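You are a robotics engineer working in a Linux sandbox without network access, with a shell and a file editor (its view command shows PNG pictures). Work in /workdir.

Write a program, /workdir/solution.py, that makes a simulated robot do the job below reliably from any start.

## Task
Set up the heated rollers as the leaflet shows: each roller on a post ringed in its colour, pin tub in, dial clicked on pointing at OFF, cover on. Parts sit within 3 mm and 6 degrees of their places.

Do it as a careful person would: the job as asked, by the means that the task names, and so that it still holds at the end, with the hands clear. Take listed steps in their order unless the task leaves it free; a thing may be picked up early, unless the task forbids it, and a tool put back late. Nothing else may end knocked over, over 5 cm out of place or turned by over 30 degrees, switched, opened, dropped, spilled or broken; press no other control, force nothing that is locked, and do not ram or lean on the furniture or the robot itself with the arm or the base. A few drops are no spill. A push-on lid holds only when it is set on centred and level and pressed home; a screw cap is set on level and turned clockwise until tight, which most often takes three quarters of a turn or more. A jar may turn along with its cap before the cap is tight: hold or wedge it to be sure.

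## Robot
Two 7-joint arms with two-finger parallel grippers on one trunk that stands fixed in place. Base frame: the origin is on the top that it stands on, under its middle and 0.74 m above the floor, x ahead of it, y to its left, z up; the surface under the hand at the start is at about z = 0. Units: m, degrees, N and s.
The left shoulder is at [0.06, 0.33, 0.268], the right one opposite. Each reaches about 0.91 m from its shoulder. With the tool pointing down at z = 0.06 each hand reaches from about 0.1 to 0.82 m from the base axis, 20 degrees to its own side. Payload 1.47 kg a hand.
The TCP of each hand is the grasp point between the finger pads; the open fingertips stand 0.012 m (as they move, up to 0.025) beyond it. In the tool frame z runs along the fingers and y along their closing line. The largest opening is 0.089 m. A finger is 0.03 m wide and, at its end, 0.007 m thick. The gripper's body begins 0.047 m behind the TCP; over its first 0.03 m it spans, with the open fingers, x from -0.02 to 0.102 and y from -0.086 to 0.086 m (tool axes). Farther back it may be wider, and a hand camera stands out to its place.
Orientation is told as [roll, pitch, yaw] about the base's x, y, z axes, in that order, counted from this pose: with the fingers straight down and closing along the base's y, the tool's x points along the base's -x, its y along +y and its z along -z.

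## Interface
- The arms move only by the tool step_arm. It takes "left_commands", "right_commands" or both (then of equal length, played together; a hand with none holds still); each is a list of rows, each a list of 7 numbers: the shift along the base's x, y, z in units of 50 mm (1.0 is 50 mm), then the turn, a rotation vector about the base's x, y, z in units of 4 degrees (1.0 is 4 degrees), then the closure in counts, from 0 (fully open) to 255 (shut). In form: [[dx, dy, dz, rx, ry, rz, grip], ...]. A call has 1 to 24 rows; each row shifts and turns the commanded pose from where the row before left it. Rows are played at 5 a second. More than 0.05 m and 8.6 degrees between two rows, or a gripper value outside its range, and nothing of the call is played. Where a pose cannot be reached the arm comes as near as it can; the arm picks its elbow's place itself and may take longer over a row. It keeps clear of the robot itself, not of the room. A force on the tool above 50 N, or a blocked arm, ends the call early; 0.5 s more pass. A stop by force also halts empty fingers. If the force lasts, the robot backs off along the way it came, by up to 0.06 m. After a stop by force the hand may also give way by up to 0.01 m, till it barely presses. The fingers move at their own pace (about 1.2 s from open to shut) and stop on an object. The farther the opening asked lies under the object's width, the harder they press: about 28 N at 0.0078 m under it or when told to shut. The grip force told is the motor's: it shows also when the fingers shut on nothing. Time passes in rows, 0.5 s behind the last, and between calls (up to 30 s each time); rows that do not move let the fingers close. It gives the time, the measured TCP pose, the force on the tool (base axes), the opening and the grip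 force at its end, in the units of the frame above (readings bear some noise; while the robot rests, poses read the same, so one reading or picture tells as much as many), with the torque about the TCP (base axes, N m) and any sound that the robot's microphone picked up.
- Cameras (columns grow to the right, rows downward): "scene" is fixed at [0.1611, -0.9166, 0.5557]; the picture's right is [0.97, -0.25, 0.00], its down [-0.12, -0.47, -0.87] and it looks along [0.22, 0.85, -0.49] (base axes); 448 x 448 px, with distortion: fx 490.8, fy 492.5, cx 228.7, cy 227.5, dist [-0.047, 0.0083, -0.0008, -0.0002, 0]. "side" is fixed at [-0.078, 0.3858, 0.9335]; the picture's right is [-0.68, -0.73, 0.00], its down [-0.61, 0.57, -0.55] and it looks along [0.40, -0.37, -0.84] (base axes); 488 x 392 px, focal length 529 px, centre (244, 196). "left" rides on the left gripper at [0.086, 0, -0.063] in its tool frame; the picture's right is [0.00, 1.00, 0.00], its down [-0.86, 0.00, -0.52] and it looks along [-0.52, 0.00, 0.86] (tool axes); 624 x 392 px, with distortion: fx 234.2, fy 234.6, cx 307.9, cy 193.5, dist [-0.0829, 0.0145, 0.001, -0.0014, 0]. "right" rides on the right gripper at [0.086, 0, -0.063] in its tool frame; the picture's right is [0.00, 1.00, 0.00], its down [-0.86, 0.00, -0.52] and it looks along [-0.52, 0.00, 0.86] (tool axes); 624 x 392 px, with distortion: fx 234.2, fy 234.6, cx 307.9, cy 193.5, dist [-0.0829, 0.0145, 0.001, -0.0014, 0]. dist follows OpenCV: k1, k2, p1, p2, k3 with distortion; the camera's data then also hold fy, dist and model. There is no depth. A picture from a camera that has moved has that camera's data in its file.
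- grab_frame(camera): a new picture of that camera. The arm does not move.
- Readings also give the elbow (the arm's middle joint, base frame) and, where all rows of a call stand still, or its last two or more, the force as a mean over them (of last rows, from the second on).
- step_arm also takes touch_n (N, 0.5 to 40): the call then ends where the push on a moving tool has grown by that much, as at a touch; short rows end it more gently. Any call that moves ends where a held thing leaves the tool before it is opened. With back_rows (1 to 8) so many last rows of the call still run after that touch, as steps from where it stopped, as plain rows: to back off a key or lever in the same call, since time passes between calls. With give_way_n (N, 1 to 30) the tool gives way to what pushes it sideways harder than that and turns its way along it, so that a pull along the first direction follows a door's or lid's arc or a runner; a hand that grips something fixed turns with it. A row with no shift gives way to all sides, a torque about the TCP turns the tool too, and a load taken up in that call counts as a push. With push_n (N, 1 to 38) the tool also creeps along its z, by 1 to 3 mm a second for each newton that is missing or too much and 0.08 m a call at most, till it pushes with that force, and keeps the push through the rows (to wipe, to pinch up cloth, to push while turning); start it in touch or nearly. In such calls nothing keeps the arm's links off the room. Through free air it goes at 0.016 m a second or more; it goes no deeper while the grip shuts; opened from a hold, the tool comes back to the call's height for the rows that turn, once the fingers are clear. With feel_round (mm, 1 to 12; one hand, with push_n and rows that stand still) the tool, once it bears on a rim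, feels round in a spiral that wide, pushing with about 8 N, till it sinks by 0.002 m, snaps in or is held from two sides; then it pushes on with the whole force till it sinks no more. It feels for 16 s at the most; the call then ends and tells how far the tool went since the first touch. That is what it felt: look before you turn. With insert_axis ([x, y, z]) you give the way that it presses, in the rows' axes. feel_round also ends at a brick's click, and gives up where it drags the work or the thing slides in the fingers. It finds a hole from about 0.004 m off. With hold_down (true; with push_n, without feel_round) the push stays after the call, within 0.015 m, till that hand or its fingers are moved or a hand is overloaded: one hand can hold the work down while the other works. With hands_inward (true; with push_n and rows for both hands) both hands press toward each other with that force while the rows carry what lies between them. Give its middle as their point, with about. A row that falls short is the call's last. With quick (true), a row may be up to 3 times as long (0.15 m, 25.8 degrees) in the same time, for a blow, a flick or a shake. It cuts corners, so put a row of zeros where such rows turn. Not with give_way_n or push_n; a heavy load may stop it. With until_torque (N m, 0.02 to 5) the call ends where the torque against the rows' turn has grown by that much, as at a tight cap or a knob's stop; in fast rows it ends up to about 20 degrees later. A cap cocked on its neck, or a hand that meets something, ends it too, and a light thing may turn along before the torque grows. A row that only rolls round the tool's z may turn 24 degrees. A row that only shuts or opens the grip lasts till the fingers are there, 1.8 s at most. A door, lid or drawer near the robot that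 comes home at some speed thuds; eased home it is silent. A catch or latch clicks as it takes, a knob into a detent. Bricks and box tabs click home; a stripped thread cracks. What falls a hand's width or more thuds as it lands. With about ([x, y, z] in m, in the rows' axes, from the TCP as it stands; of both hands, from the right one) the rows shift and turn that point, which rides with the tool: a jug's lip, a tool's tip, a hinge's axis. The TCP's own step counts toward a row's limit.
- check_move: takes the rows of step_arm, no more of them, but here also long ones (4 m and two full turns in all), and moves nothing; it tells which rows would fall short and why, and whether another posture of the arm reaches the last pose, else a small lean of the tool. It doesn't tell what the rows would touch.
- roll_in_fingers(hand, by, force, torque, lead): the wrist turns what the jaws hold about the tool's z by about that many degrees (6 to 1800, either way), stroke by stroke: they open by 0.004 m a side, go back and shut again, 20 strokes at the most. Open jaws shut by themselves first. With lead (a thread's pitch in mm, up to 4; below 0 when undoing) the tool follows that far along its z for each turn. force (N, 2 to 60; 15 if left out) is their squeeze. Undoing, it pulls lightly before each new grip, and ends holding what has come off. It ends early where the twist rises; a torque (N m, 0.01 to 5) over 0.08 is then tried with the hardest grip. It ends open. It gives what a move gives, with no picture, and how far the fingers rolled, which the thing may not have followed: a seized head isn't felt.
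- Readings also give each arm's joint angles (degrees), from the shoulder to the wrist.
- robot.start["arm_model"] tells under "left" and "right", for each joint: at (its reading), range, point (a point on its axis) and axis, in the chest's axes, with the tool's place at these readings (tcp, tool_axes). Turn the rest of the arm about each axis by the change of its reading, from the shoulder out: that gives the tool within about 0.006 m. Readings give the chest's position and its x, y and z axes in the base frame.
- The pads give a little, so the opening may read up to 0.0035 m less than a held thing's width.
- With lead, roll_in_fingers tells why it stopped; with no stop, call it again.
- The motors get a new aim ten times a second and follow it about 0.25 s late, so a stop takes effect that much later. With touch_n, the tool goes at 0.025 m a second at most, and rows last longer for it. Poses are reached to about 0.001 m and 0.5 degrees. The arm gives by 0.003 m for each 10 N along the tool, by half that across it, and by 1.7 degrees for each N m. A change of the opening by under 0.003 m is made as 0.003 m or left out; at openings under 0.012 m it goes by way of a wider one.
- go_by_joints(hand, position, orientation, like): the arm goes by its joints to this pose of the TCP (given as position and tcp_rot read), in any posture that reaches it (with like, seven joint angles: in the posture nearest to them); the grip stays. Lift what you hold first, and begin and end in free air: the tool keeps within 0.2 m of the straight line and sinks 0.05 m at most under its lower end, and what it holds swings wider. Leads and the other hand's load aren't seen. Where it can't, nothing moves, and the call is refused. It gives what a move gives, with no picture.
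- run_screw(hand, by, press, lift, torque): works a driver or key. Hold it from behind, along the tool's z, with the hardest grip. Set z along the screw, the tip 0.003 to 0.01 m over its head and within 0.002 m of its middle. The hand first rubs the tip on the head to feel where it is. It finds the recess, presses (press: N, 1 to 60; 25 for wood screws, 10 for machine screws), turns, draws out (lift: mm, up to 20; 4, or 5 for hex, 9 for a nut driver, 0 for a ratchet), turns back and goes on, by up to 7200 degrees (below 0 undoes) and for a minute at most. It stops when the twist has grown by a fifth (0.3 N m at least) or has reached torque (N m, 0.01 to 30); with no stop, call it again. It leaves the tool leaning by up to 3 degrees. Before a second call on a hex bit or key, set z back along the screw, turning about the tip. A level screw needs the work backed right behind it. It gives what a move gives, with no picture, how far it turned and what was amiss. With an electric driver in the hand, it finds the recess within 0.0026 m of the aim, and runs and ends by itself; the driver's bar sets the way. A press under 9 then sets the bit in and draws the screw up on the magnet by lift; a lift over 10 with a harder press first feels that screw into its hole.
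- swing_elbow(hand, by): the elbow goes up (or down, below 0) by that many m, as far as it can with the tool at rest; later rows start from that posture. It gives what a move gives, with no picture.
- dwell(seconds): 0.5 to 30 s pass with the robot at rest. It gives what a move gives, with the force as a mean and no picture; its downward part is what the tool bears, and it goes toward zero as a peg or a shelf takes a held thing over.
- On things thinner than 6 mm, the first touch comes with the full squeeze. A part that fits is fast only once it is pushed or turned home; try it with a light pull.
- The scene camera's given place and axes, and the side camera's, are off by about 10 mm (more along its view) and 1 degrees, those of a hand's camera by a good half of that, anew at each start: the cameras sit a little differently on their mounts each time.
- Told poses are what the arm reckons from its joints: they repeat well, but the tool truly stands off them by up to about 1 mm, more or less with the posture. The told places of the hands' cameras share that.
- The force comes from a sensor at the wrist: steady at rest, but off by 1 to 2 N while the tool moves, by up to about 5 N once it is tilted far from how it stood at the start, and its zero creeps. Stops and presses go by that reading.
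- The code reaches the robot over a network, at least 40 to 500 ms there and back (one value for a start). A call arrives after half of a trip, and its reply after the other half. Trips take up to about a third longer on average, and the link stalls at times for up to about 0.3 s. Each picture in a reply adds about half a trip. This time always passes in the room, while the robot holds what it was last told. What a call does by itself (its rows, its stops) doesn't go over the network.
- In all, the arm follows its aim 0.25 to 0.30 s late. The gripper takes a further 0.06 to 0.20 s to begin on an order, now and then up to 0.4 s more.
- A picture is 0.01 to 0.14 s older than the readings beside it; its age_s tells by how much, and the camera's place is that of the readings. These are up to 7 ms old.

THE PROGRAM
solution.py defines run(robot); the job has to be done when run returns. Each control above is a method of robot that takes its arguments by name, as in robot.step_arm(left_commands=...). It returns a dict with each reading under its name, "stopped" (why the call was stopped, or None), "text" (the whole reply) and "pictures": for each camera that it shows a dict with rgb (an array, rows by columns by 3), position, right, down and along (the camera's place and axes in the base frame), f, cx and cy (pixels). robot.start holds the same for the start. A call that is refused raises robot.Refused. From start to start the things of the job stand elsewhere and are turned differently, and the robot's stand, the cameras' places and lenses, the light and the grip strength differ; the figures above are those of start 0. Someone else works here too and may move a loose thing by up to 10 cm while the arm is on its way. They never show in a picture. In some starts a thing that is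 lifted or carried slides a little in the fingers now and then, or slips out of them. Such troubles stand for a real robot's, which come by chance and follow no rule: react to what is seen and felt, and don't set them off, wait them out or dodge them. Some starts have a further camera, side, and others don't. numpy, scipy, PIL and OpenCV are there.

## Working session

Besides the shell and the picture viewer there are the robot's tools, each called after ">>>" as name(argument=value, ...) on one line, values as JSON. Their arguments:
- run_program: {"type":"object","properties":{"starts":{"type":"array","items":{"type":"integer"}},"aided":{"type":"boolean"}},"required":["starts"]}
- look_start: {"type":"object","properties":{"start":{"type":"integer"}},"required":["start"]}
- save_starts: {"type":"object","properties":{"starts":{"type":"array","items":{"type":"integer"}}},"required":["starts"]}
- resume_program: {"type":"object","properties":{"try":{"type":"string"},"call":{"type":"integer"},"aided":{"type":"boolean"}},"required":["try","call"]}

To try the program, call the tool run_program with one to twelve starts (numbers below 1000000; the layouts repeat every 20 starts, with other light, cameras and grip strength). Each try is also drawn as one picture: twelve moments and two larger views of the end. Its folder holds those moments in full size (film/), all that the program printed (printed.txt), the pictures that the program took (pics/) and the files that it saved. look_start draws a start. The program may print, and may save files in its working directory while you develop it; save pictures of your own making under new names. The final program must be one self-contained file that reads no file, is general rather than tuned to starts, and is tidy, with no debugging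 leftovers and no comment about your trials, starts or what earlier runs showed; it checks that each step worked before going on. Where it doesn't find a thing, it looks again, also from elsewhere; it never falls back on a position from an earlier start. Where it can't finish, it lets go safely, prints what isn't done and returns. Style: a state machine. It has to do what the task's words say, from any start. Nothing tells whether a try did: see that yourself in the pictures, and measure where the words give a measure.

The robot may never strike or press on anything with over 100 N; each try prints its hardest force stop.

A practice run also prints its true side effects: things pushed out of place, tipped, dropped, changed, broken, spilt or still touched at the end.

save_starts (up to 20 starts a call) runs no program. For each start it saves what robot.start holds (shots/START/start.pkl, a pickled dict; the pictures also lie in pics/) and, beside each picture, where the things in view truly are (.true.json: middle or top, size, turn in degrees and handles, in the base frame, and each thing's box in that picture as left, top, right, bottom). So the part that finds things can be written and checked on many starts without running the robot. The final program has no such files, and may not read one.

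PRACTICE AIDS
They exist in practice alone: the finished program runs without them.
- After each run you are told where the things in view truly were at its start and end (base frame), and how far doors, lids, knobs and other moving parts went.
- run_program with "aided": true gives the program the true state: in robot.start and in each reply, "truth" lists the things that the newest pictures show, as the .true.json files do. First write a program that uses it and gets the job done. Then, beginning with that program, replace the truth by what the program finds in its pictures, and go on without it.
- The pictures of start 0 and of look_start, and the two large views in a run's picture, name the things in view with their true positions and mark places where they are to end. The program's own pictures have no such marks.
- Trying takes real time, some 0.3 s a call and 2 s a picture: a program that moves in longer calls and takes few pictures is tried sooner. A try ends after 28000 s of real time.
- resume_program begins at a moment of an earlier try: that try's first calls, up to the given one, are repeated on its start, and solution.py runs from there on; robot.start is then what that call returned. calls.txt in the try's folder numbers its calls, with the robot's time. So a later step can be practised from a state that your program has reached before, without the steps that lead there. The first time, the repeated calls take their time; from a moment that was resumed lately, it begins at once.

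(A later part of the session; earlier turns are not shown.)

```bash
cd /workdir/dev && wc -l src/*.py debug.py && cat src/80_job.py
```

```text
    10 src/00_head.py
   167 src/10_geometry.py
    59 src/20_gripper.py
   327 src/30_view.py
   130 src/40_heater.py
    73 src/45_room.py
   387 src/50_parts.py
   323 src/60_arm.py
   109 src/70_world.py
   202 src/75_plan.py
   446 src/80_job.py
    99 debug.py
  2332 total
# ---------------------------------------------------------------- the job

MOST_STEPS, MOST_TROUBLES, MOST_INSERTIONS = 500, 14, 3
EASY_COST, STOP_COST, MOST_COST = 4.5, 2, 25
OVER_ROLLERS, ARMS_APART = 0.128, 0.04


class Job:
    """The state machine. Each state is a method that returns the next one; Trouble in any leads to recover."""

    def __init__(self, robot):
        self.arms = [Arm(robot, "right"), Arm(robot, "left")]
        self.world = World()
        self.arm, self.plan, self.doubtful, self.holding = self.arms[0], None, None, False
        self.surveys = self.troubles = self.insertions = 0
        self.inspected = self.confused = self.steep = False

    def run(self):
        state = self.clear_table_top
        for _ in range(MOST_STEPS):
            try:
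                state = state()
            except Trouble as trouble:
                print(f"{state.__name__}: {trouble}")
                log('TROUBLE', trouble)
                self.troubles += 1
                state = self.recover if self.troubles <= MOST_TROUBLES + 3 * self.holding else None
            if not state:
                break
        self.finish()

    # ---- moving and looking

    def other(self, arm):
        return self.arms[self.arms[0] is arm]

    def stand(self, arm, tight=False):
        """The robot's fixed parts, as wide as this arm has to keep off them."""
        own, other = [LEAST_KEEP_OUT] * 2 if tight else (OWN_KEEP_OUT, OTHER_KEEP_OUT)
        return MAST + arm.column(own) + self.other(arm).column(other)

    def obstacles(self, arm, things=ANY_CLUTTER):
        return self.stand(arm) + self.other(arm).links(ARMS_APART) + [TABLE, BACK_WALL, ANY_PART] + things

    def planner(self, part, tight=False):
        return Planner(self.world, part, {arm: self.stand(arm, tight) for arm in self.arms}, tight)

    def look(self):
        arm, other = self.arm, self.other(self.arm)
        return arm.look(MAST + arm.column() + arm.links()[:FOREARM.stop] + other.column() + other.links())

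    def look_from(self, eye, target, headings=ALL_HEADINGS):
        """A list with the view from there; an empty one if the camera can't get there."""
        reached = self.arm.swing_to_any(view_poses(eye, target, headings), self.obstacles(self.arm))
        return [self.look()] if reached else []

    def park(self, arm):
        place = np.array([0.33, 0.55 * np.sign(arm.chain.shoulder[1]), 0.36])
        tools = [Pose(place, roll.R @ TOOL_DOWN) for roll in ROLLS[::3]]
        if np.linalg.norm(arm.pose.p - place) > 0.02 and not arm.swing_to_any(tools, self.obstacles(arm)):
            raise Trouble(f"the {arm.side} arm finds no way aside")

    def use(self, arm):
        self.park(self.other(arm))
        self.arm = arm

    def withdraw(self):
        """Lift the hand, with what it holds, clear of everything on the table."""
        load = (self.plan.part.kind, self.plan.hold) if self.holding else ()
        if lift_needed(self.arm.pose, *load) > 0.003:
            hover, bend, top = way_up(self.arm.pose, self.steep, *load)
            self.arm.move(hover, 0.012)
            self.arm.move_through(bend, top)

    def reach_over(self, contact, things, hand_balls):
        """Swing to the top of a contact. Tells whether the robot would go down from there; if not, it is shunned."""
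        arm = self.arm
        hover, bend, top = contact.way
        if arm.swing(contact.posture, top, self.obstacles(arm, things), hand_balls) and arm.can_move(bend, hover, contact.tool):
            self.steep = contact.steep
            return True
        arm.shun(contact.tool, contact.posture)
        log('SHUN')
        return False

    def view_heater(self):
        """Look at the heater from all round and learn where it is; the first time, also how the camera sits."""
        arm, world, shift = self.arm, self.world, 0.4 * self.surveys
        side = np.sign(arm.chain.shoulder[1])
        eye = np.array([0.33, 0.05 * side, 0.46]) + 0.06 * np.sin([shift, 2 * shift, 0])
        views = self.look_from(eye, (0.31, 0, 0), np.radians([180, 170, 190, 0]))
        if not views:
            raise Trouble("there is no way to look at the heater")
        screens = [solid for part in world.parts if part.seat and part.kind is not COVER for solid in part.solids()]
        guesses = [pose for pose in (world.heater, spot_heater(views)) if pose]
        if not guesses:
            raise Trouble("the heater is not to be seen")
        pose = guesses[-1]
        if arm.camera.calibrated:
            fits = [fit_heater(guess, views, FLAT_SPREAD, screens) for guess in guesses]
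            pose = max(fits, key=lambda fit: fit.support).pose
        for angle in side * (np.radians(135 + 90 * np.arange(4)) + shift):
            eye = pose.p + 0.07 * np.array([np.cos(angle), np.sin(angle), 0]) + 0.33 * UP
            views += self.look_from(eye, pose.p + 0.04 * UP, angle + np.radians([0, -15, 15, -30, 30]))
        if arm.camera.calibrated:
            fit = fit_heater(pose, views, FLAT_SPREAD, screens)
        else:
            fit = calibrate(arm.camera, views, pose)
            if fit.support < 0.7 or len(views) < 3:
                arm.camera = None
                raise Trouble("the pictures of the heater do not agree")
        log('heater', fit.pose.p, fit.pose.R[:2, 0], fit.support, arm.camera.correction)
        if fit.support > 0.4:
            world.place_heater(fit.pose)
        return views

    def view_side(self):
        """Look over this arm's half of the table, from other places each time."""
        side, views = np.sign(self.arm.chain.shoulder[1]), []
        middle = np.array([0.33, (0.30, 0.38, 0.24)[self.surveys % 3] * side, 0])
        for offset in circle(4) @ turn(UP * 0.5 * self.surveys) * (0.17, 0.24 * side, 0):
            views += self.look_from(middle + offset + 0.40 * UP, middle + 0.3 * offset)
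        return views

    # ---- the part in the hand

    def still_held(self):
        return abs(self.arm.opening - self.plan.part.kind.width) < 0.0045

    def measure_hold(self):
        """Learn from a new view how the part sits in the fingers; it may have slid. Gives the view."""
        plan, kind, view = self.plan, self.plan.part.kind, self.look()
        if not self.still_held():
            raise Trouble(f"the {kind.name} has slipped out")
        pose, pads = view.tool @ plan.hold.inverse(), plan.hold @ Pose(UP * 0.012)
        firm = Fit(pose, kind.held_outlines, [view], [8e-4, 0.001, 4e-4, 0.003, 0.008, 0.003], pivot=pads)
        sideways, deeper, degrees = kind.slides
        slides = grid(span(sideways, 0.001), [0], span(deeper, 0.001), [0], np.radians(span(degrees, 1.5)), [0])
        slid = search(firm.pose, kind.held_outlines, [view], slides, pivot=pads)
        spread = np.maximum(np.ptp(slides, axis=0) / 12, [0, 6e-4, 4e-4, 0.003, 0.003, 0.003])
        slid = Fit(slid, kind.held_outlines, [view], spread, (), (3, 2, 2), pads)
        pose = slid.pose if slid.support > firm.support + (0.1 if self.insertions else 0.22) else firm.pose
        for name, fit in (('firm', firm), ('slid', slid)):
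            d = (view.tool.inverse() @ fit.pose @ pads), plan.hold.inverse() @ pads
            d = d[1].step_to(d[0])
            log('hold', name, '*' * (fit.pose is pose), fit.hits, fit.expected, (d[:3] * 1000).round(1), np.degrees(d[3:]).round(1))
        if kind is DIAL:
            marked = DIAL.find_mark(pose, [view], ())
            log('mark', marked and np.degrees(pose.step_to(marked)[3:]))
            pose = marked or pose
        plan.hold = pose.inverse() @ view.tool
        if kind.top_evidence(pose, [view], ()) < -0.8:
            raise Trouble(f"the {kind.name} is held upside down")
        return view

    def measure_heater(self, view):
        """Learn from the view exactly where the heater is. Tells whether it is about where it was."""
        held = self.plan.part.kind.solids(view.tool @ self.plan.hold.inverse())
        screens = self.world.part_solids(self.plan.part) + held * (self.plan.part.kind is not COVER)
        fit = fit_heater(self.world.heater, [view], [0.002, 0.002, 4e-4, 1e-3, 1e-3, 0.005], screens)
        d = self.world.heater.step_to(fit.pose)
        log('heater sup %.2f' % fit.support, fit.expected, d[:3] * 1000, np.degrees(d[3:]))
        if fit.support > 0.4:
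            self.world.place_heater(fit.pose)
        return fit.support > 0.25 or fit.expected.sum() < 40

    def tool_over_goal(self, height):
        return (self.world.heater @ self.plan.goal.seat).shifted(UP * height) @ self.plan.hold

    def height_over_goal(self):
        return self.arm.pose.p[2] - self.tool_over_goal(0).p[2]

    def nearest_arms(self, part):
        return sorted(self.arms, key=lambda arm: np.linalg.norm(arm.chain.shoulder - part.pose.p))

    def plan_to(self, part, goals, most_cost, tight=False):
        return self.planner(part, tight).plan(self.nearest_arms(part), goals, most_cost)

    def plan_via_spots(self, part, most_cost, stops, tight=False):
        """The first move of the cheapest way to a seat with at most so many stops on spots; None if there is none.
        Its cost is that of the whole way."""
        world, start = self.world, part.pose
        best = self.plan_to(part, world.seat_goals(part.kind), most_cost, tight)
        for lying in (False, True)[:min(stops, 1 + (start.tilt > 45))]:
            left = (best.cost if best else most_cost) - STOP_COST
            first = self.plan_to(part, world.spot_goals(part, lying), left, tight)
            if first:
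                part.pose = first.goal.pose
                rest = self.plan_via_spots(part, left - first.cost, int(lying))
                part.pose = start
                if rest:
                    best, first.cost = first, first.cost + STOP_COST + rest.cost
        return best

    # ---- states

    def clear_table_top(self):
        for arm in self.arms:
            if arm.pose.p[2] < 0.33:
                arm.move(arm.pose.shifted(UP * (0.33 - arm.pose.p[2])))
        return self.survey

    def survey(self):
        """Find the heater, what sits on it, and everything else on the table."""
        world, views = self.world, []
        try:
            for arm in sorted(self.arms, key=lambda arm: arm is not self.arm):
                self.use(arm)
                new_camera = arm.camera is None
                own = self.view_heater() if new_camera or not views else []
                own += self.view_side()
                if new_camera:
                    world.place_heater(calibrate(arm.camera, own, world.heater).pose)
                views += own
        finally:
            self.surveys += 1
        world.forget_loose()
        world.check_seats(views)
        world.find_loose(views)
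        self.inspected, self.confused = True, False
        return self.choose

    def inspect(self):
        """See from all round that what was put on the heater sits right."""
        self.inspected = self.world.check_seats(self.view_heater())
        if not self.inspected:
            raise Trouble("something does not sit right on the heater")
        return self.choose

    def choose(self):
        """Take the first of the parts now due that is easy to bring to its seat."""
        due = self.world.due_kinds()
        if due in ([], [COVER]) and not self.inspected:
            return self.inspect
        if not due:
            return None
        for part in self.world.loose(due):
            if not part.sure:
                self.doubtful = part
                return self.examine
            self.plan = self.plan_to(part, self.world.seat_goals(part.kind), EASY_COST)
            if self.plan:
                return self.approach
        return self.choose_harder

    def choose_harder(self):
        """Allow awkward holds and a handier place on the way; then a squeeze past a column; then moving a neighbour."""
        due = self.world.due_kinds()
        parts = self.world.loose(due)
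        if not parts:
            raise Trouble(f"no {due[0].name} is to be seen")
        for arm in self.arms:
            self.park(arm)
        plans = chain((self.plan_via_spots(part, MOST_COST, 2, tight) for tight in (False, True) for part in parts),
                      (self.plan_to(part, self.world.spot_goals(part, part.pose.tilt > 45, parts), MOST_COST)
                       for part in self.world.neighbours(parts)))
        self.plan = next(filter(None, plans), None)
        if not self.plan:
            for arm in self.arms:
                arm.failures.clear()
            raise Trouble(f"no {parts[0].kind.name} can be reached")
        return self.approach

    def examine(self):
        """Look at the ends of a part whose top has not been seen yet, till it is clear which way up it is."""
        part, kind, screens, views = self.doubtful, self.doubtful.kind, self.world.screens(self.doubtful), []
        self.use(self.nearest_arms(part)[0])
        for tools in end_view_poses(part, screens):
            if self.arm.swing_to_any(tools, self.obstacles(self.arm, self.world.solids())):
                views.append(self.look())
                fits = [refit_part(kind, way, views, screens) for way in kind.ways_up(part.pose)]
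                evidence = [kind.top_evidence(fit.pose, views, screens) for fit in fits]
                log('examine', np.round(evidence, 2), [round(fit.support, 2) for fit in fits])
                if fits[np.argmax(evidence)].support > 0.4:
                    part.pose = fits[np.argmax(evidence)].pose
                    if max(evidence) > 0.5:
                        break
        part.sure = True
        return self.choose

    def approach(self):
        """Bring the open hand over the part and see exactly where it is."""
        plan, part, kind, arm = self.plan, self.plan.part, self.plan.part.kind, self.plan.arm
        self.use(arm)
        arm.grip(kind.width + SLACK)
        if not self.reach_over(plan.contact, self.world.solids(), HAND_BALLS):
            return self.choose
        arm.move_through(*plan.contact.way[::-1])
        view, screens = self.look(), self.world.screens(part)
        fit = refit_part(kind, part.pose, [view], screens)
        d = part.pose.step_to(fit.pose)
        evidence = kind.top_evidence(fit.pose, [view], screens)
        log('refit sup %.2f' % fit.support, fit.expected, d[:3] * 1000, np.degrees(d[3:]), 'ev %.1f' % evidence)
        if fit.support < 0.4:
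            raise Trouble(f"the {kind.name} is no longer where it was")
        if evidence < -0.6:
            part.pose = kind.ways_up(fit.pose)[-1]
            self.withdraw()
            return self.choose
        part.pose = fit.pose
        marked = kind is DIAL and DIAL.find_mark(fit.pose, [view], screens)
        if marked:
            log('mark', np.degrees(fit.pose.step_to(marked)[3:]))
            plan.hold, part.pose = marked.inverse() @ fit.pose @ plan.hold, marked
        return self.grasp

    def grasp(self):
        arm, kind = self.arm, self.plan.part.kind
        tool = self.plan.part.pose @ self.plan.hold
        self.inspected = self.inspected and kind is COVER
        self.world.dial_clicked &= kind is not DIAL
        arm.move(hover_over(tool, self.steep))
        arm.feel(tool, 4)
        if np.linalg.norm(arm.pose.p - tool.p) > 0.0025:
            arm.shun(tool)
            raise Trouble(f"the fingers met something on their way to the {kind.name}")
        arm.grip(0)
        if not self.still_held():
            arm.shun(tool)
            raise Trouble(f"the fingers did not close on the {kind.name}")
        self.holding, self.insertions, arm.heard = True, 0, ""
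        self.withdraw()
        return self.carry

    def carry(self):
        plan, arm, kind = self.plan, self.arm, self.plan.part.kind
        for roll, contact in self.planner(plan.part).leaves(arm, plan.hold, plan.goal)[:8]:
            if self.reach_over(contact, self.world.solids(plan.part), load_balls(kind, plan.hold)):
                plan.hold = ROLLS[roll] @ plan.hold
                return self.align if plan.goal.seat else self.set_aside
        raise Trouble(f"there is no way to carry the {kind.name}")

    def align(self):
        """Come down over the seat in steps, each time seeing where the part and the heater are."""
        kind, seat = self.plan.part.kind, self.plan.goal.seat
        heights = (OVER_ROLLERS - seat.p[2], kind.mouth + 0.008)
        for height in heights[min(self.insertions, 1):]:
            self.arm.move(self.tool_over_goal(height), 0.015)
            if not self.measure_heater(self.measure_hold()) and height == heights[0]:
                raise Trouble("the heater is no longer where it was")
        self.arm.move(self.tool_over_goal(kind.mouth + 0.005))
        return self.insert

    def insert(self):
        """Lower the part by touch till it is home; if it catches on a rim, feel round for the way in."""
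        arm, kind = self.arm, self.plan.part.kind
        self.insertions += 1
        self.inspected = False
        if not arm.feel(self.tool_over_goal(max(0.001, kind.mouth - 0.010)), 12, 0.0015):
            arm.feel(self.tool_over_goal(-0.002), 8, 0.003)
        log('height', self.height_over_goal())
        home = max(0.004, 0.2 * kind.mouth)
        if self.height_over_goal() > home:
            arm.stay(3, push_n=10, feel_round=5, insert_axis=[0, 0, -1])
            log('height', self.height_over_goal())
        if self.height_over_goal() < home:
            return self.click if kind is DIAL else self.release
        arm.move(arm.pose.shifted(UP * (kind.mouth + 0.008 - self.height_over_goal())), 0.004)
        if self.insertions == MOST_INSERTIONS:
            raise Trouble(f"the {kind.name} does not go home")
        return self.align

    def click(self):
        """Turn the dial on its spindle to point at OFF, then press it with the closed fingertips till it snaps on."""
        arm, plan = self.arm, self.plan
        self.measure_hold()
        seat = self.world.heater @ plan.goal.seat
        arm.move(Pose((arm.pose @ plan.hold.inverse()).p, seat.R) @ plan.hold)
        arm.grip(DIAL.width + SLACK)
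        self.holding = False
        arm.move(arm.pose.shifted(0.025 * UP), 0.012)
        arm.grip(0)
        lowest = arm.pose.at([np.clip(-0.3 * arm.pose.R[2, 0], -0.015, 0.015), 0, tip_reach(0)])
        tool = arm.pose.shifted(seat.at(UP * DIAL.height) - lowest)
        arm.move(tool.shifted(0.008 * UP), 0.006)
        for newtons in (28, 38):
            if "snap" not in arm.heard:
                arm.feel(tool.shifted(-0.022 * UP), newtons, 0.001)
                arm.move(tool.shifted(0.008 * UP), 0.006)
        self.world.dial_clicked = "snap" in arm.heard
        if not self.world.dial_clicked:
            raise Trouble("the dial does not click on")
        return self.release

    def set_aside(self):
        plan, arm = self.plan, self.arm
        arm.move_through(*way_up(plan.goal.pose @ plan.hold, self.steep)[1::-1])
        self.measure_hold()
        tool = plan.goal.pose @ plan.hold
        arm.move(hover_over(tool, self.steep))
        arm.feel(tool.shifted(-0.003 * UP), 3)
        return self.release

    def release(self):
        part, goal = self.plan.part, self.plan.goal
        self.arm.grip(part.kind.width + SLACK)
        self.holding = False
        part.seat, part.pose = goal.seat, self.world.heater @ goal.seat if goal.seat else goal.pose
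        self.withdraw()
        if self.confused:
            return self.survey
        return self.inspect if goal.seat and not self.world.is_seated(part, [self.look()]) else self.choose

    def recover(self):
        """Get the hand empty and clear of the table, then look everything over."""
        arm, self.confused = self.arm, True
        arm.stay(3)
        self.holding = self.holding and self.still_held()
        if not self.holding and self.plan:
            arm.grip(max(arm.opening, self.plan.part.kind.width + SLACK))
        with suppress(Trouble):
            self.withdraw()
        return self.put_back if self.holding else self.survey

    def put_back(self):
        """Find a free place for the part in the hand."""
        plan, world = self.plan, self.world
        planner = self.planner(plan.part)
        for goal in world.spot_goals(plan.part, False) + world.spot_goals(plan.part, True) + [plan.part]:
            if planner.leaves(self.arm, plan.hold, goal):
                plan.goal = goal
                return self.carry
        raise Trouble(f"there is no place for the {plan.part.kind.name}")

    # ---- the end

    def let_go(self):
        if self.holding:
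            self.arm.feel(self.arm.pose.shifted(-UP * self.arm.pose.p[2]), 4, 0.015)
            self.arm.grip(self.plan.part.kind.width + SLACK)
            self.holding = False
        self.withdraw()

    def finish(self):
        """Set down what is still in the hand, take the hands away and tell what is left to do."""
        for step in [self.let_go] + [partial(self.park, arm) for arm in self.arms]:
            try:
                step()
            except Trouble as trouble:
                print(f"finish: {trouble}")
        left = [kind.name for kind in KINDS for seat in kind.seats if self.world.is_free(seat)]
        print("Not done: " + ", ".join(left) if left else "The heated rollers are set up.")


def run(robot):
    Job(robot).run()
```

```bash
cd /workdir/dev && cat src/75_plan.py
```

```text
# ---------------------------------------------------------------- planning

ROLLS = [Pose(R=turn(UP * np.radians(15 * k))) for k in range(24)]
ALL_HEADINGS = np.radians(np.arange(0, 360, 30))
SLACK, LEAST_GAP, CLEAR_OF_COLUMN = 0.010, 0.002, 0.21
HOVER, OVER_BINS, CLEAR_HEIGHT = 0.05, 0.135, 0.155


@lru_cache(maxsize=None)
def holds(kind, lying):
    """The ways to hold such a part to put it down upright or lying, the surest first:
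    each a cost and the tool's pose in the part's frame."""
    tip, found = tip_reach(kind.width), []
    line = np.outer(np.arange(kind.grip_low + 0.0005, kind.height, 0.001), UP)
    body = np.concatenate([solid.skin(0.008) for solid in kind.solids(Pose())])
    best_tilt, best_height = (90, kind.height / 2) if lying else (0, kind.height)
    for tilt in range(-150, 181, 15):
        R = turn(Y_AXIS * np.radians(tilt)) @ TOOL_DOWN
        sine, cosine = np.abs(R[[0, 2], 2])
        # The shallower bites let the pads' corners pass the axis of a lying part and yet stay off the table.
        dips = [kind.radius - 0.0035] * int(sine > 0.4) + [0.0055] * int(sine > 0.8)
        for dip, bite in [(1, 0.010)] + [(dip, (dip - 0.016 * cosine) / sine) for dip in dips]:
            ways = []
            for anchor in line[::-1]:
                hold = Pose(anchor + R[:, 2] * (bite - tip), R)
                x, _, z = hold.local(line).T
                touching = line[(np.abs(x) < 0.013) & (z < tip - 0.002) & (z > tip - 0.038), 2]
                lowest = hold.at(UP * tip)[2] - 0.016 * sine
                if (len(touching) >= 6 and (abs(tilt) >= 90 or lying or lowest > kind.grip_low + 0.003)
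                        and distances(PALM_SOLIDS, hold.local(body)).min() > 0.006):
                    cost = (abs(abs(tilt) - best_tilt) / 30 + 0.7 * (tilt < 0) + 0.1 * max(0, 20 - len(touching))
                            + 20 * max(0, abs(touching.mean() - best_height) - 0.010) + 0.7 * (dip < 0.006))
                    ways.append((cost, hold))
            lower = ways[len(ways) * (5 if lying else 3) // 6:]
            found += sorted(ways, key=lambda way: way[0])[:1] + lower[:len(ways) > 20]
    return sorted(found, key=lambda way: way[0])


def load_balls(kind, hold):
    """The hand's balls together with some that cover the part in it."""
    solid = kind.solids(hold.inverse())[0]
    half = solid.half if isinstance(solid, Box) else solid.half[[0, 0, 1]]
    counts = np.ceil(half / half.min()).astype(int)
    middles = solid.pose.at(grid(*[(2 * np.arange(n) + 1 - n) * h / n for h, n in zip(half, counts)]))
    return np.r_[HAND_BALLS, np.c_[middles, np.full(len(middles), 1.3 * half.min())]]


def from_column(place):
    """The level line from the nearer column's axis to the place."""
    return (place - LEFT_COLUMN_FOOT * (1, np.copysign(1, place[1]), 0)) * (1, 1, 0)


def is_near_column(tool):
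    return np.linalg.norm(from_column(tool.p)) < CLEAR_OF_COLUMN


def hover_over(tool, steep):
    """The tool drawn back from a part: straight up if steep, else square to the fingers' closing line
    and away from a near column."""
    away, across = from_column(tool.p), tool.R[:, 1]
    back = UP + 0.7 * unit(away) * ramp(np.linalg.norm(away), 0.16, 0.10)
    return tool.shifted(HOVER * (UP if steep else unit(back - across * (across @ back))))


def lift_needed(tool, kind=None, hold=None):
    """How far the tool has to rise till neither the hand nor the part that it holds can meet the parts on the table."""
    points = [gripper_skin(50)] + [solid.corners() for solid in (kind.solids(hold.inverse()) if kind else [])]
    return max(0, CLEAR_HEIGHT - tool.at(np.concatenate(points))[:, 2].min())


def way_up(tool, steep, *load):
    """Three tool poses that lead from a part to free air. Near a column they lead forward too;
    if steep, only once above the bins."""
    hover = hover_over(tool, steep)
    bend = hover.shifted(UP * max(0, OVER_BINS - hover.p[2]) * steep)
    x, y, _ = from_column(bend.p)
    forward = np.sqrt(CLEAR_OF_COLUMN ** 2 - y ** 2) - x if is_near_column(bend) else 0
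    return hover, bend, bend.shifted([forward, 0, lift_needed(bend, *load)])


def end_view_poses(part, screens):
    """Yields lists of tool poses from which the camera sees an end of the part, the best views first."""
    ends = [(part.pose.at(UP * z), sign * part.pose.axis) for sign, z in ((1, part.kind.height), (-1, 0))]
    for distance, lift in ((0.26, 0.9), (0.33, 0.8), (0.3, 1.4)):
        for end, outward in (end for end in ends if end[1][2] > -0.3):
            eyes = [end + distance * unit(outward + lift * UP + aside * np.cross(UP, outward)) for aside in (0, 0.5, -0.5)]
            eyes = [eye for eye in eyes if not any(crosses(solid, end[None], eye, 0.004)[0] for solid in screens)]
            if eyes:
                yield [tool for eye in eyes for tool in view_poses(eye, end, ALL_HEADINGS)]


class Contact:
    """The tool's pose where it takes or leaves a part, its way up from there, and the posture at that way's top."""

    def __init__(self, tool, steep, way, posture, cost):
        self.tool, self.steep, self.way, self.posture, self.cost = tool, steep, way, posture, cost


class Plan:
    """An arm takes the part at the contact, with the tool at hold in the part's frame, and brings it to the goal."""

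    def __init__(self, part, arm, hold, contact, goal, cost):
        self.part, self.arm, self.hold, self.contact, self.goal, self.cost = part, arm, hold, contact, goal, cost


class Planner:
    """Finds how to move one part among everything else."""

    def __init__(self, world, part, robot_parts, tight):
        """robot_parts tells for each arm what of the robot is in its way.
        If they are drawn tight, the robot is asked about each pose near a column."""
        self.part, self.kind, self.robot_parts, self.tight = part, part.kind, robot_parts, tight
        self.floor = [TABLE] + world.boards + heater_solids(world.heater)[:1]
        self.solids = world.furnishings + heater_solids(world.heater)[1:] + world.part_solids(part) + [BACK_WALL]
        width = round(self.kind.width * 1000)
        closed = gripper_skin(width)
        self.skin = np.r_[gripper_skin(width + round(SLACK * 1000)), closed[closed[:, 2] > 0.015]]

    def hand_room(self, arm, hold, pose):
        """The least gap round the hand on its way down to the part at this pose, and whether that way is steep.
        The gap is -1 if the hand comes too near anything or the part would meet something on that way."""
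        tool = pose @ hold
        if abs(tool.R[2, 1]) > 0.42 or tool.axis[2] > 0.1 or arm.has_failed(tool):
            return -1, False
        skin = tool.at(self.skin)
        if distances(self.floor, skin[skin[:, 2] < BODY_TOP + 0.003]).min(initial=1) < 0.0023:
            return -1, False
        body = self.kind.solids(pose)[0]
        around = [solid for solid in self.solids + self.floor if body.distance(solid.pose.p) > 0]
        for steep in (False, True) if is_near_column(tool) else (False,):
            way = np.array([stop.p for stop in (tool, *way_up(tool, steep))]) - tool.p
            gap = swept_gap(self.solids + self.robot_parts[arm], skin, way, LEAST_GAP)
            way[0] = 0.4 * way[1]
            if gap > LEAST_GAP and swept_gap(around, body.skin(0.016), way, -0.004) > -0.004:
                return gap, steep
        return -1, False

    def contacts(self, arm, hold, pose, rolls):
        """The best contacts, cheapest first, for these rolls of the hold about the part at this pose.
        Their keys are the roll and whether the wrist is flipped, which can't be changed with a load."""
        tools = [pose @ ROLLS[roll] @ hold for roll in rolls]
        gaps, steeps = map(np.array, zip(*(self.hand_room(arm, ROLLS[roll] @ hold, pose) for roll in rolls)))
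        usable = np.flatnonzero(gaps > 0)
        if not len(usable):
            return {}
        owner, q = arm.chain.postures(np.array([tools[i].p for i in usable]), np.array([tools[i].R for i in usable]))
        if not len(q):
            return {}
        owner = usable[owner]
        ways = {i: way_up(tools[i], steeps[i], self.kind, hold) for i in usable}
        solids = self.solids + self.robot_parts[arm] + self.floor
        strain, gap = arm.chain.strain(q), np.inf
        for shift in np.diff([[stop.p for stop in (tools[i], *ways[i])] for i in owner], axis=1).transpose(1, 0, 2):
            if shift.any():
                q, gap_now = arm.chain.follow(q, shift, solids)
                gap = np.minimum(gap, gap_now)
        cost = (np.maximum(strain, arm.chain.strain(q)) + 2 * ramp(gaps[owner], 0.012, 0) ** 2 + 2 * ramp(gap, 0.03, 0)
                + 0.1 * np.abs(q - arm.posture).max(1))
        found = {}
        for k in np.argsort(cost):
            i = owner[k]
            if gap[k] > 0.005 and not arm.has_failed(tools[i], q[k]):
                found.setdefault((rolls[i], is_flipped(q[k])), Contact(tools[i], steeps[i], ways[i], q[k], cost[k]))
        return {key: contact for key, contact in found.items()
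                if not (self.tight and is_near_column(contact.tool)) or arm.can_reach(contact.tool)}

    def leaves(self, arm, hold, goal):
        """The rolls and contacts at which the arm can leave at the goal the part that it holds now."""
        contacts = self.contacts(arm, hold, goal.pose, self.kind.alike)
        return [(roll, contact) for (roll, flipped), contact in contacts.items() if flipped == is_flipped(arm.posture)]

    def join(self, arm, hold, hold_cost, takes, leaves, goal, most_cost):
        """The cheapest plan of a take and a leave that fit each other and have an open way between them, or None."""
        pairs = [(hold_cost + take.cost + leave.cost, roll, take, leave)
                 for (roll, flipped), take in takes.items() for (end_roll, end_flipped), leave in leaves.items()
                 if flipped == end_flipped and (end_roll - roll) % 24 in self.kind.alike]
        solids = self.solids + self.robot_parts[arm] + [TABLE, ANY_PART]
        for cost, roll, take, leave in sorted(pairs, key=lambda pair: pair[0])[:3]:
            balls = load_balls(self.kind, ROLLS[roll] @ hold)
            if cost < most_cost and any(arm.chain.routes(take.posture, leave.posture, solids, balls)):
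                return Plan(self.part, arm, ROLLS[roll] @ hold, take, goal, cost)
        return None

    def plan(self, arms, goals, most_cost):
        """The best way to take the part and bring it to one of the goals; None if there is none."""
        best = None
        for hold_cost, hold in holds(self.kind, goals[0].pose.tilt > 45) if goals else ():
            if hold_cost + 1.2 > most_cost:
                break
            for arm in arms:
                takes = self.contacts(arm, hold, self.part.pose, self.kind.grips)
                for goal in goals if takes else ():
                    leaves = self.contacts(arm, hold, goal.pose, self.kind.grips)
                    plan = self.join(arm, hold, hold_cost, takes, leaves, goal, most_cost)
                    if plan:
                        best, most_cost = plan, plan.cost
                        break
                if best and best.cost < hold_cost + 2:
                    break
        return best
```

```bash
cd /workdir/dev && cat src/50_parts.py
```

```text
# ---------------------------------------------------------------- the parts

# A part's frame lies in the middle of its underside, with z toward its top and x toward its mark, if it has one.
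RING = circle(8)
NEARBY = grid(span(0.012, 0.0015), span(0.012, 0.0015), *[[0]] * 4)
PADS, FAR_SLIDES = Pose(UP * 0.012), (0.018, 0.021, 6.8)
WORK_LOW, WORK_HIGH = np.array([0.03, -0.68]), np.array([0.68, 0.68])


class Kind:
    """A round part: its size, the colour channel that shows it, and where it belongs on the heater."""

    # In steps of 15 degrees about its axis: where it can be gripped, and which turns leave it looking the same.
    grips, alike = range(24), range(24)
    yaws, grip_low = [0], 0

    # How far a slide between the pads is searched for: across the fingers, along them, and in degrees.
    # If the part is not found so, a far search is made round each of the swivels.
    slides, swivels = (0.009, 0.009, 18), np.radians(span(90, 15))

    def __init__(self, name, radius, height, channel, seats):
        self.name, self.radius, self.height, self.channel, self.seats = name, radius, height, channel, seats
        self.width = 2 * radius
        levels = np.linspace(0.004, height - 0.004, 5)
        self.core = np.concatenate([RING[k % 2::2] * radius * 0.6 + UP * z for k, z in enumerate(levels)])

    def solids(self, pose):
        return [Cylinder(pose, self.radius, 0, self.height)]

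    def outlines(self, eye):
        return cylinder_outlines(eye, self.radius, 0, self.height, self.channel)

    def seat_outlines(self, eye):
        """The outlines that still stand out once the part is on the heater."""
        return self.outlines(eye)

    def held_outlines(self, eye):
        """The outlines as they show from close by, between the fingers."""
        return self.outlines(eye)

    def doubt(self, view, points):
        """How far what the view shows at these points is neither for nor against this part being there."""
        return np.maximum(0, view.read("roller", points) - view.read(self.channel, points)) * 0.85

    def ways_up(self, pose):
        """The poses in which the part fills about the same space."""
        return [pose, pose @ Pose(UP * self.height, turn(X_AXIS * np.pi))]

    def end_patches(self, view, pose, solids, inner, outer):
        """For each end that the view shows well: 1 for the top or -1 for the underside, a weight, and
        the points of two circles on it."""
        eye = view.eye().p
        for sign, z in ((1, self.height), (-1, 0)):
            middle = pose.at(UP * z)
            facing = sign * pose.axis @ unit(eye - middle)
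            pixels_per_mm = facing * view.focal[0] * 0.001 / np.linalg.norm(eye - middle)
            circles = pose.at([circle(24) * inner + UP * z, circle(24) * outer + UP * z])
            if pixels_per_mm > 0.25 and view.sees(circles.reshape(-1, 3), solids).mean() > 0.9:
                yield sign, pixels_per_mm, circles

    def top_pattern(self, chart, views, level):
        """The chart terms that show such a part standing on this level, if its colour alone won't do."""
        return []

    def confirm(self, pose, views, solids):
        return presence(self, pose.at(self.core), views, solids)[0].mean() > 0.7

    def find_mark(self, pose, views, solids):
        """The pose turned about its axis so that x points at the part's mark; None if no mark is seen.
        A part without a mark gets its y level."""
        return pose @ Pose(R=turn(UP * np.arctan2(pose.R[2, 1], pose.R[2, 0])))


class Roller(Kind):
    DOT_RADIUS = 0.004

    def __init__(self, colour, radius):
        seats = [Pose(place + UP * PLATE_TOP) for other, place in POSTS if other == colour]
        super().__init__(colour + " roller", radius, 0.068, colour, seats)
        self.mouth = POST_TOP - PLATE_TOP

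    def outlines(self, eye, low=0):
        dot = [disc_outline(UP * self.height, self.DOT_RADIUS, "white", 8)] if eye[2] > self.height + 0.04 else []
        return cylinder_outlines(eye, self.radius, low, self.height, self.channel, (low == 0, True)) + dot

    def seat_outlines(self, eye):
        return self.outlines(eye, 0.035)

    def held_outlines(self, eye):
        dot = [disc_outline(UP * self.height, self.DOT_RADIUS, "colour", 16)] if eye[2] > self.height + 0.02 else []
        return (cylinder_outlines(eye, self.radius, 0, self.height, "colour", bevel=0.0005)[:2] + dot
                + cylinder_outlines(eye, self.radius - 0.0003, 0.004, self.height - 0.004, self.channel, (False, False))
                + end_outlines(eye, self.radius - 0.0007, self.height, 1) + end_outlines(eye, self.radius - 0.0003, 0, -1))

    def top_evidence(self, pose, views, solids):
        """Above 0 if the closed end, with its white dot, is where the pose has the top."""
        evidence = 0
        for view in views:
            for sign, weight, circles in self.end_patches(view, pose, solids, 0.0015, 0.008):
                dot, rest = np.median(view.read("white", circles), axis=1)
                evidence += sign * weight * np.clip((dot - rest - 0.08) / 0.08, -1, 1)
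        return evidence


class Tub(Kind):
    BODY_RADIUS, LID_LOW = 0.023, 0.042

    def __init__(self):
        super().__init__("pin tub", 0.024, 0.050, "yellow", [Pose(WELL + UP * BODY_TOP, turn(-UP * np.pi / 2))])
        self.mouth = WELL_TOP - BODY_TOP

    def outlines(self, eye):
        return (cylinder_outlines(eye, self.BODY_RADIUS, 0, self.LID_LOW, "yellow", (True, False))
                + cylinder_outlines(eye, self.radius, self.LID_LOW, self.height, "white"))

    def seat_outlines(self, eye):
        return cylinder_outlines(eye, self.radius, self.LID_LOW, self.height, "white", (True, False))[:1]

    def held_outlines(self, eye):
        return (cylinder_outlines(eye, self.BODY_RADIUS, 0, self.LID_LOW, "colour", (True, False))
                + cylinder_outlines(eye, self.radius, self.LID_LOW, self.height, "colour")[:2]
                + end_outlines(eye, self.radius - 0.001, self.height, 1))

    def doubt(self, view, points):
        return view.read("pale", points) * 0.95

    def top_pattern(self, chart, views, level):
        white = chart.lay(views, level + self.height, "white")
        yellow = chart.lay(views, level + 0.01, "yellow", best=True)
        return [(white, np.r_[RING * 0.008, circle(16) * 0.019], 1), (white, circle(24) * 0.036, -1),
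                (yellow, circle(16) * 0.018, 0.3)]

    def confirm(self, pose, views, solids):
        wall = np.concatenate([circle(24) * self.BODY_RADIUS + UP * z for z in (0.016, 0.026, 0.036)])
        for view in views:
            near = pose.at(wall[wall @ unit(pose.local(view.eye().p) * (1, 1, 0)) > 0.5 * self.BODY_RADIUS])
            if (view.read("yellow", near) * view.sees(near, solids)).sum() > 6:
                return True
        return False

    def top_evidence(self, pose, views, solids):
        """Above 0 if the white lid is where the pose has the top."""
        evidence = 0
        for view in views:
            outward = unit(pose.local(view.eye().p) * (1, 1, 0)) * self.BODY_RADIUS
            bands = pose.at([outward + UP * 0.004, outward + UP * (self.height - 0.004)])
            if view.sees(bands, solids).all():
                evidence += 0.5 * (view.read("yellow", bands) @ (1, -1))
            for sign, weight, circles in self.end_patches(view, pose, solids, 0.005, 0.015):
                evidence += sign * weight * (1 - 2 * view.read("yellow", circles).mean())
        return evidence


class Dial(Kind):
    alike, yaws = [0], np.radians(np.arange(0, 360, 15))
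    slides, swivels = (0.008, 0.005, 0), ()
    POINTER = np.outer(np.linspace(0.006, 0.014, 5), X_AXIS)

    def __init__(self):
        pointing = turn_between(X_AXIS, OFF_DIRECTION)
        super().__init__("dial", 0.017, 0.018, "black", [Pose(SPINDLE + UP * BODY_TOP, pointing)])
        self.mouth = SPINDLE_TOP - BODY_TOP

    def outlines(self, eye):
        return cylinder_outlines(eye, self.radius - 0.0003, 0, self.height, "dark")

    def top_pattern(self, chart, views, level):
        dark, spark = chart.lay(views, level + self.height / 2, "dark"), chart.lay(views, level + self.height, "spark")
        blank = np.array([point for point in np.r_[RING * 0.006, circle(16) * 0.012] if point[0] < 0.002 or abs(point[1]) > 0.006])
        return [(dark, blank, 0.5), (dark, circle(24) * 0.028, -0.5), (spark, self.POINTER, 1), (spark, blank, -3),
                (spark, circle(24) * 0.022, -3)]

    def confirm(self, pose, views, solids):
        return presence(self, pose.at(self.core), views, solids)[0].mean() > 0.55 and self.top_evidence(pose, views, solids) > 0

    def top_evidence(self, pose, views, solids):
        """Above 0 if the white pointer is on the end where the pose has the top."""
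        evidence = 0
        for view in views:
            for sign, weight, circles in self.end_patches(view, pose, solids, 0.008, 0.012):
                white = view.read("white", circles).mean(0)
                evidence += sign * weight * np.clip((white.max() - np.median(white) - 0.08) / 0.08, -1, 1)
        return evidence

    def find_mark(self, pose, views, solids):
        face = grid(*[np.arange(-0.0156, 0.0157, 0.0004)] * 2, [self.height])
        face = face[np.hypot(face[:, 0], face[:, 1]) < 0.0145]
        lines = []
        for view in views:
            distance = np.linalg.norm(view.eye().p - pose.p)
            if pose.axis @ (view.eye().p - pose.p) > 0.35 * distance and view.sees(pose.at(face), solids).mean() > 0.8:
                white = view.read("white", pose.at(face))
                white -= np.median(white)
                weights = ramp(white, 0.35 * white.max(), 0.7 * white.max())
                weights *= np.linalg.norm(face - face[white.argmax()], axis=1) < 0.013
                if white.max() > 0.12:
                    sizes, axes = np.linalg.eigh(np.cov(face[:, :2].T, aweights=weights))
                    line = axes[:, 1] * np.sign(axes[:, 1] @ (weights @ face[:, :2]))
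                    lines += [line / distance ** 3] * int(sizes[1] > 3 * sizes[0])
        if not lines:
            return None
        x, y = np.sum(lines, 0)
        return pose @ Pose(R=turn(UP * np.arctan2(y, x)))


class Cover(Kind):
    grips, alike = [0, 12], [0, 12]
    yaws, grip_low = np.radians(np.arange(0, 180, 6)), 0.085
    slides, swivels = (0.006, 0.012, 0), ()
    HALF, ROOF = np.array([0.120, 0.095]), 0.085
    HANDLE_LOW, HANDLE_HIGH = np.array([-0.0345, -0.0087, 0.085]), np.array([0.0345, 0.0087, 0.1125])

    def __init__(self):
        super().__init__("cover", 0.0088, 0.113, "pale", [Pose(PLATE_MIDDLE + UP * BODY_TOP)])
        self.mouth = PLATE_TOP - BODY_TOP
        self.core = grid(np.linspace(-0.028, 0.028, 7), (-0.003, 0.003), (0.093, 0.106))

    def solids(self, pose):
        return [Box(pose, np.r_[-self.HALF, 0], np.r_[self.HALF, self.ROOF]),
                Box(pose, self.HANDLE_LOW, self.HANDLE_HIGH)]

    def outlines(self, eye):
        return box_outlines(eye, self.HANDLE_LOW, self.HANDLE_HIGH, "white")

    def doubt(self, view, points):
        return np.zeros(points.shape[:-1])

    def top_pattern(self, chart, views, level):
        white = chart.lay(views, level + 0.104, "white")
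        return [(white, self.core, 1), (white, border(self.HANDLE_HIGH[:2], 0.016), -1)]

    def ways_up(self, pose):
        return [pose]

    def top_evidence(self, pose, views, solids):
        return 9.0

    def find_mark(self, pose, views, solids):
        return pose


ROLLERS = [Roller("pink", 0.019), Roller("purple", 0.016), Roller("teal", 0.0125)]
TUB, DIAL, COVER = Tub(), Dial(), Cover()
STEPS = [ROLLERS, [TUB], [DIAL], [COVER]]
KINDS = list(chain(*STEPS))


def presence(kind, points, views, solids):
    """How far the views agree that the points lie within such a part, and how many views tell."""
    votes, voices = np.zeros((2, len(points)))
    for view in views:
        seen = view.sees(points, solids)
        votes += seen * view.read(kind.channel, points)
        voices += seen * (1 - kind.doubt(view, points))
    return votes / np.maximum(voices, 0.5), voices


def fit_part(kind, pose, views, solids, shift=0.006, lean=0.2, reaches=(6, 4, 2.5, 2)):
    return Fit(pose, kind.outlines, views, [shift] * 3 + [lean] * 3, solids, reaches)


def rested(kind, pose, degrees=1, metres=0.001):
    """The pose made to stand or lie exactly on the table or a board, or None if it is too far from that."""
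    tilt = 90 * round(pose.tilt / 90)
    middle = pose.at(UP * kind.height / 2)
    half = kind.radius if tilt == 90 else kind.height / 2
    height = half + BOARD_TOP * (middle[2] - half > BOARD_TOP / 2)
    if abs(tilt - pose.tilt) > degrees or abs(height - middle[2]) > metres:
        return None
    axis = unit(pose.axis * (1 - UP if tilt == 90 else UP))
    return Pose(np.r_[middle[:2], height], turn_between(pose.axis, axis) @ pose.R) @ Pose(-UP * kind.height / 2)


def refit_part(kind, pose, views, solids):
    """Fit a part whose height and tilt are known; one that rests flat is kept so."""
    flat = rested(kind, pose)
    spread = [0.003, 0.003, 1e-4, 1e-3, 1e-3, 0.05] if flat else [0.001] * 3 + [0.03] * 3
    pose = search(flat or pose, kind.outlines, views, NEARBY, solids)
    return Fit(pose, kind.outlines, views, spread, solids, (5, 3, 2, 2))


def settle(kind, pose, views, solids):
    """The fit of a part near this rough pose; it rests flat unless the views speak against that."""
    free = fit_part(kind, pose, views, solids, reaches=(5, 4, 3, 3, 2, 2))
    flat = rested(kind, free.pose, 22, 0.007)
    if not flat:
        return free
    slight = np.linalg.norm(flat.axis - free.pose.axis) * (kind.height - kind.grip_low) < 0.0025
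    flat = refit_part(kind, flat, views, solids)
    return flat if flat.support > free.support - (0.25 if slight else 0.05) else free


def fit_slid(kind, view, hold, slides, pitch):
    """The fit of a held part within these slides of the hold, which are searched at this pitch."""
    pads, (sideways, deeper, degrees) = hold @ PADS, slides
    steps = grid(span(sideways, pitch), [0], span(deeper, pitch), [0], span(np.radians(degrees), pitch / 0.038), [0])
    pose = search(view.tool @ hold.inverse(), kind.held_outlines, [view], steps, pivot=pads, gap=2000 * pitch)
    spread = np.maximum(np.ptp(steps, axis=0) / 12, [0, 6e-4, 4e-4, 0.003, 0.003, 0.003])
    return Fit(pose, kind.held_outlines, [view], spread, (), (3, 2, 2), pads)


def fit_held(kind, view, hold, lead):
    """The fit of a part between the fingers. It is taken to have slid or swivelled away from the hold
    only if that leads in support by so much."""
    best = firm = Fit(view.tool @ hold.inverse(), kind.held_outlines, [view], [8e-4, 0.001, 4e-4, 0.003, 0.008, 0.003],
                      pivot=hold @ PADS)
    hold, needed = firm.pose.inverse() @ view.tool, firm.support + lead
    slid = fit_slid(kind, view, hold, kind.slides, 0.001)
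    support = slid.hits[0] / max(slid.expected[0], firm.expected[0], 12)
    if support > needed:
        best, needed = slid, support
    for angle in kind.swivels if needed < 0.85 else ():
        slid = fit_slid(kind, view, hold @ PADS @ Pose(R=turn(Y_AXIS * angle)) @ PADS.inverse(), FAR_SLIDES, 0.0015)
        support = slid.hits[0] / max(slid.expected[0], firm.expected[0], 33) - 0.05
        if support > max(needed, 0.55) and kind.confirm(slid.pose, [view], ()):
            best, needed = slid, support
    return best


def propose_anyhow(kind, views, solids, blocked):
    """Yields likely poses of a round part, from the space that the views agree to be filled by its colour.
    The caller may add solids to blocked meanwhile."""
    cell, shape = 0.006, (108, 228, 24)
    points = grid(*[np.arange(n) for n in shape]) * cell + np.r_[WORK_LOW, cell / 2]
    coarse = points.reshape(shape + (3,))[1::3, 1::3, 1::3]
    share, voices = presence(kind, coarse.reshape(-1, 3), views, ())
    likely = binary_dilation(((share > 0.3) & (share * voices > 0.7)).reshape(coarse.shape[:3]), np.ones((3, 3, 3)))
    index = np.flatnonzero(np.kron(likely, np.ones((3, 3, 3), bool)))
    index = index[distances(solids, points[index]) > 0]
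    share, voices = presence(kind, points[index], views, solids)
    filled = np.zeros(len(points))
    filled[index] = np.minimum(share, 1) * ramp(share * voices, 0.7, 1.5)
    index = index[filled[index] > 0.6]

    tilts = [np.eye(3)] + [turn(axis * np.radians(tilt)) for tilt in (20, 40, 60, 75, 90) for axis in circle(tilt // 4 + 2)]
    middle = UP * kind.height / 2
    offsets = np.round((kind.core - middle) @ np.transpose(tilts, (0, 2, 1)) / cell).astype(int)
    cells = np.stack(np.unravel_index(index, shape), 1)[:, None, None] + offsets
    scores = filled[np.ravel_multi_index(cells.T, shape, mode="clip")].T.mean(2)
    axis_z = np.array(tilts)[:, 2, 2]
    lowest = points[index, 2:] - axis_z * kind.height / 2 - np.sqrt(1 - axis_z ** 2) * kind.radius
    scores -= 2 * np.clip(lowest, 0, 0.06) + 0.03 * (axis_z < 1) + (lowest < -0.005)
    best = scores.max(1, initial=0)
    for _ in range(len(kind.seats) + 8):
        best[distances(blocked, points[index]) < 0.6 * min(kind.radius, kind.height / 2)] = 0
        if best.max(initial=0) < 0.55:
            return
        i = best.argmax()
        best[np.linalg.norm(points[index] - points[index[i]], axis=1) < 0.012] = 0
        yield Pose(points[index[i]], tilts[scores[i].argmax()]) @ Pose(-middle)


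def propose_standing(kind, views, solids, heater):
    """Yields likely poses of a part that stands on the table, a board or the heater, from the look of its top."""
    chart = Chart(0.003, WORK_LOW - 0.05, WORK_HIGH + 0.05)
    off_wall = chart.outside([BACK_WALL], 0, kind.solids(Pose())[0].half.min())
    proposals = []
    for level, ground in ((BOARD_TOP * 0.7, off_wall), (BODY_TOP + 0.002, 1 - chart.outside(heater_solids(heater), 0))):
        terms = kind.top_pattern(chart, views, level)
        if terms:
            allowed = ground * chart.outside(solids, level + 0.013) * chart.well_seen(views, level + kind.height)
            proposals += [(score, pose.shifted(UP * level))
                          for score, pose in islice(chart.matches(terms, kind.yaws, allowed), 6) if score > 0.12]
    yield from (pose for _, pose in sorted(proposals, key=lambda proposal: -proposal[0]))


def find_parts(kind, count, views, heater, solids, others):
    """Up to count poses of such parts. solids may hide them; others are the solids of the parts already known."""
    found, blocked = [], list(others)
    proposals = propose_standing(kind, views, solids, heater)
    if kind is not COVER:
        proposals = chain(proposals, propose_anyhow(kind, views, solids, blocked))
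    for pose in proposals:
        around = solids + blocked
        pose = search(pose, kind.outlines, views, NEARBY, around)
        pose = fit_part(kind, pose, views, around, 0.003, 0.05, (5, 4, 3)).pose
        fit = max((settle(kind, way, views, around) for way in kind.ways_up(pose)),
                  key=lambda fit: np.tanh(kind.top_evidence(fit.pose, views, around)) + 4 * fit.support)
        if (fit.support > 0.45 and (fit.hits >= 8).sum() >= 2 and kind.confirm(fit.pose, views, solids)
                and distances(blocked + [TABLE], fit.pose.at(kind.core)).min() > 0):
            found.append((fit.support, kind.find_mark(fit.pose, views, around) or fit.pose))
            blocked += kind.solids(fit.pose)
            if sum(support > 0.6 for support, _ in found) == count:
                break
    return [pose for _, pose in sorted(found, key=lambda find: -find[0])[:count]]
```

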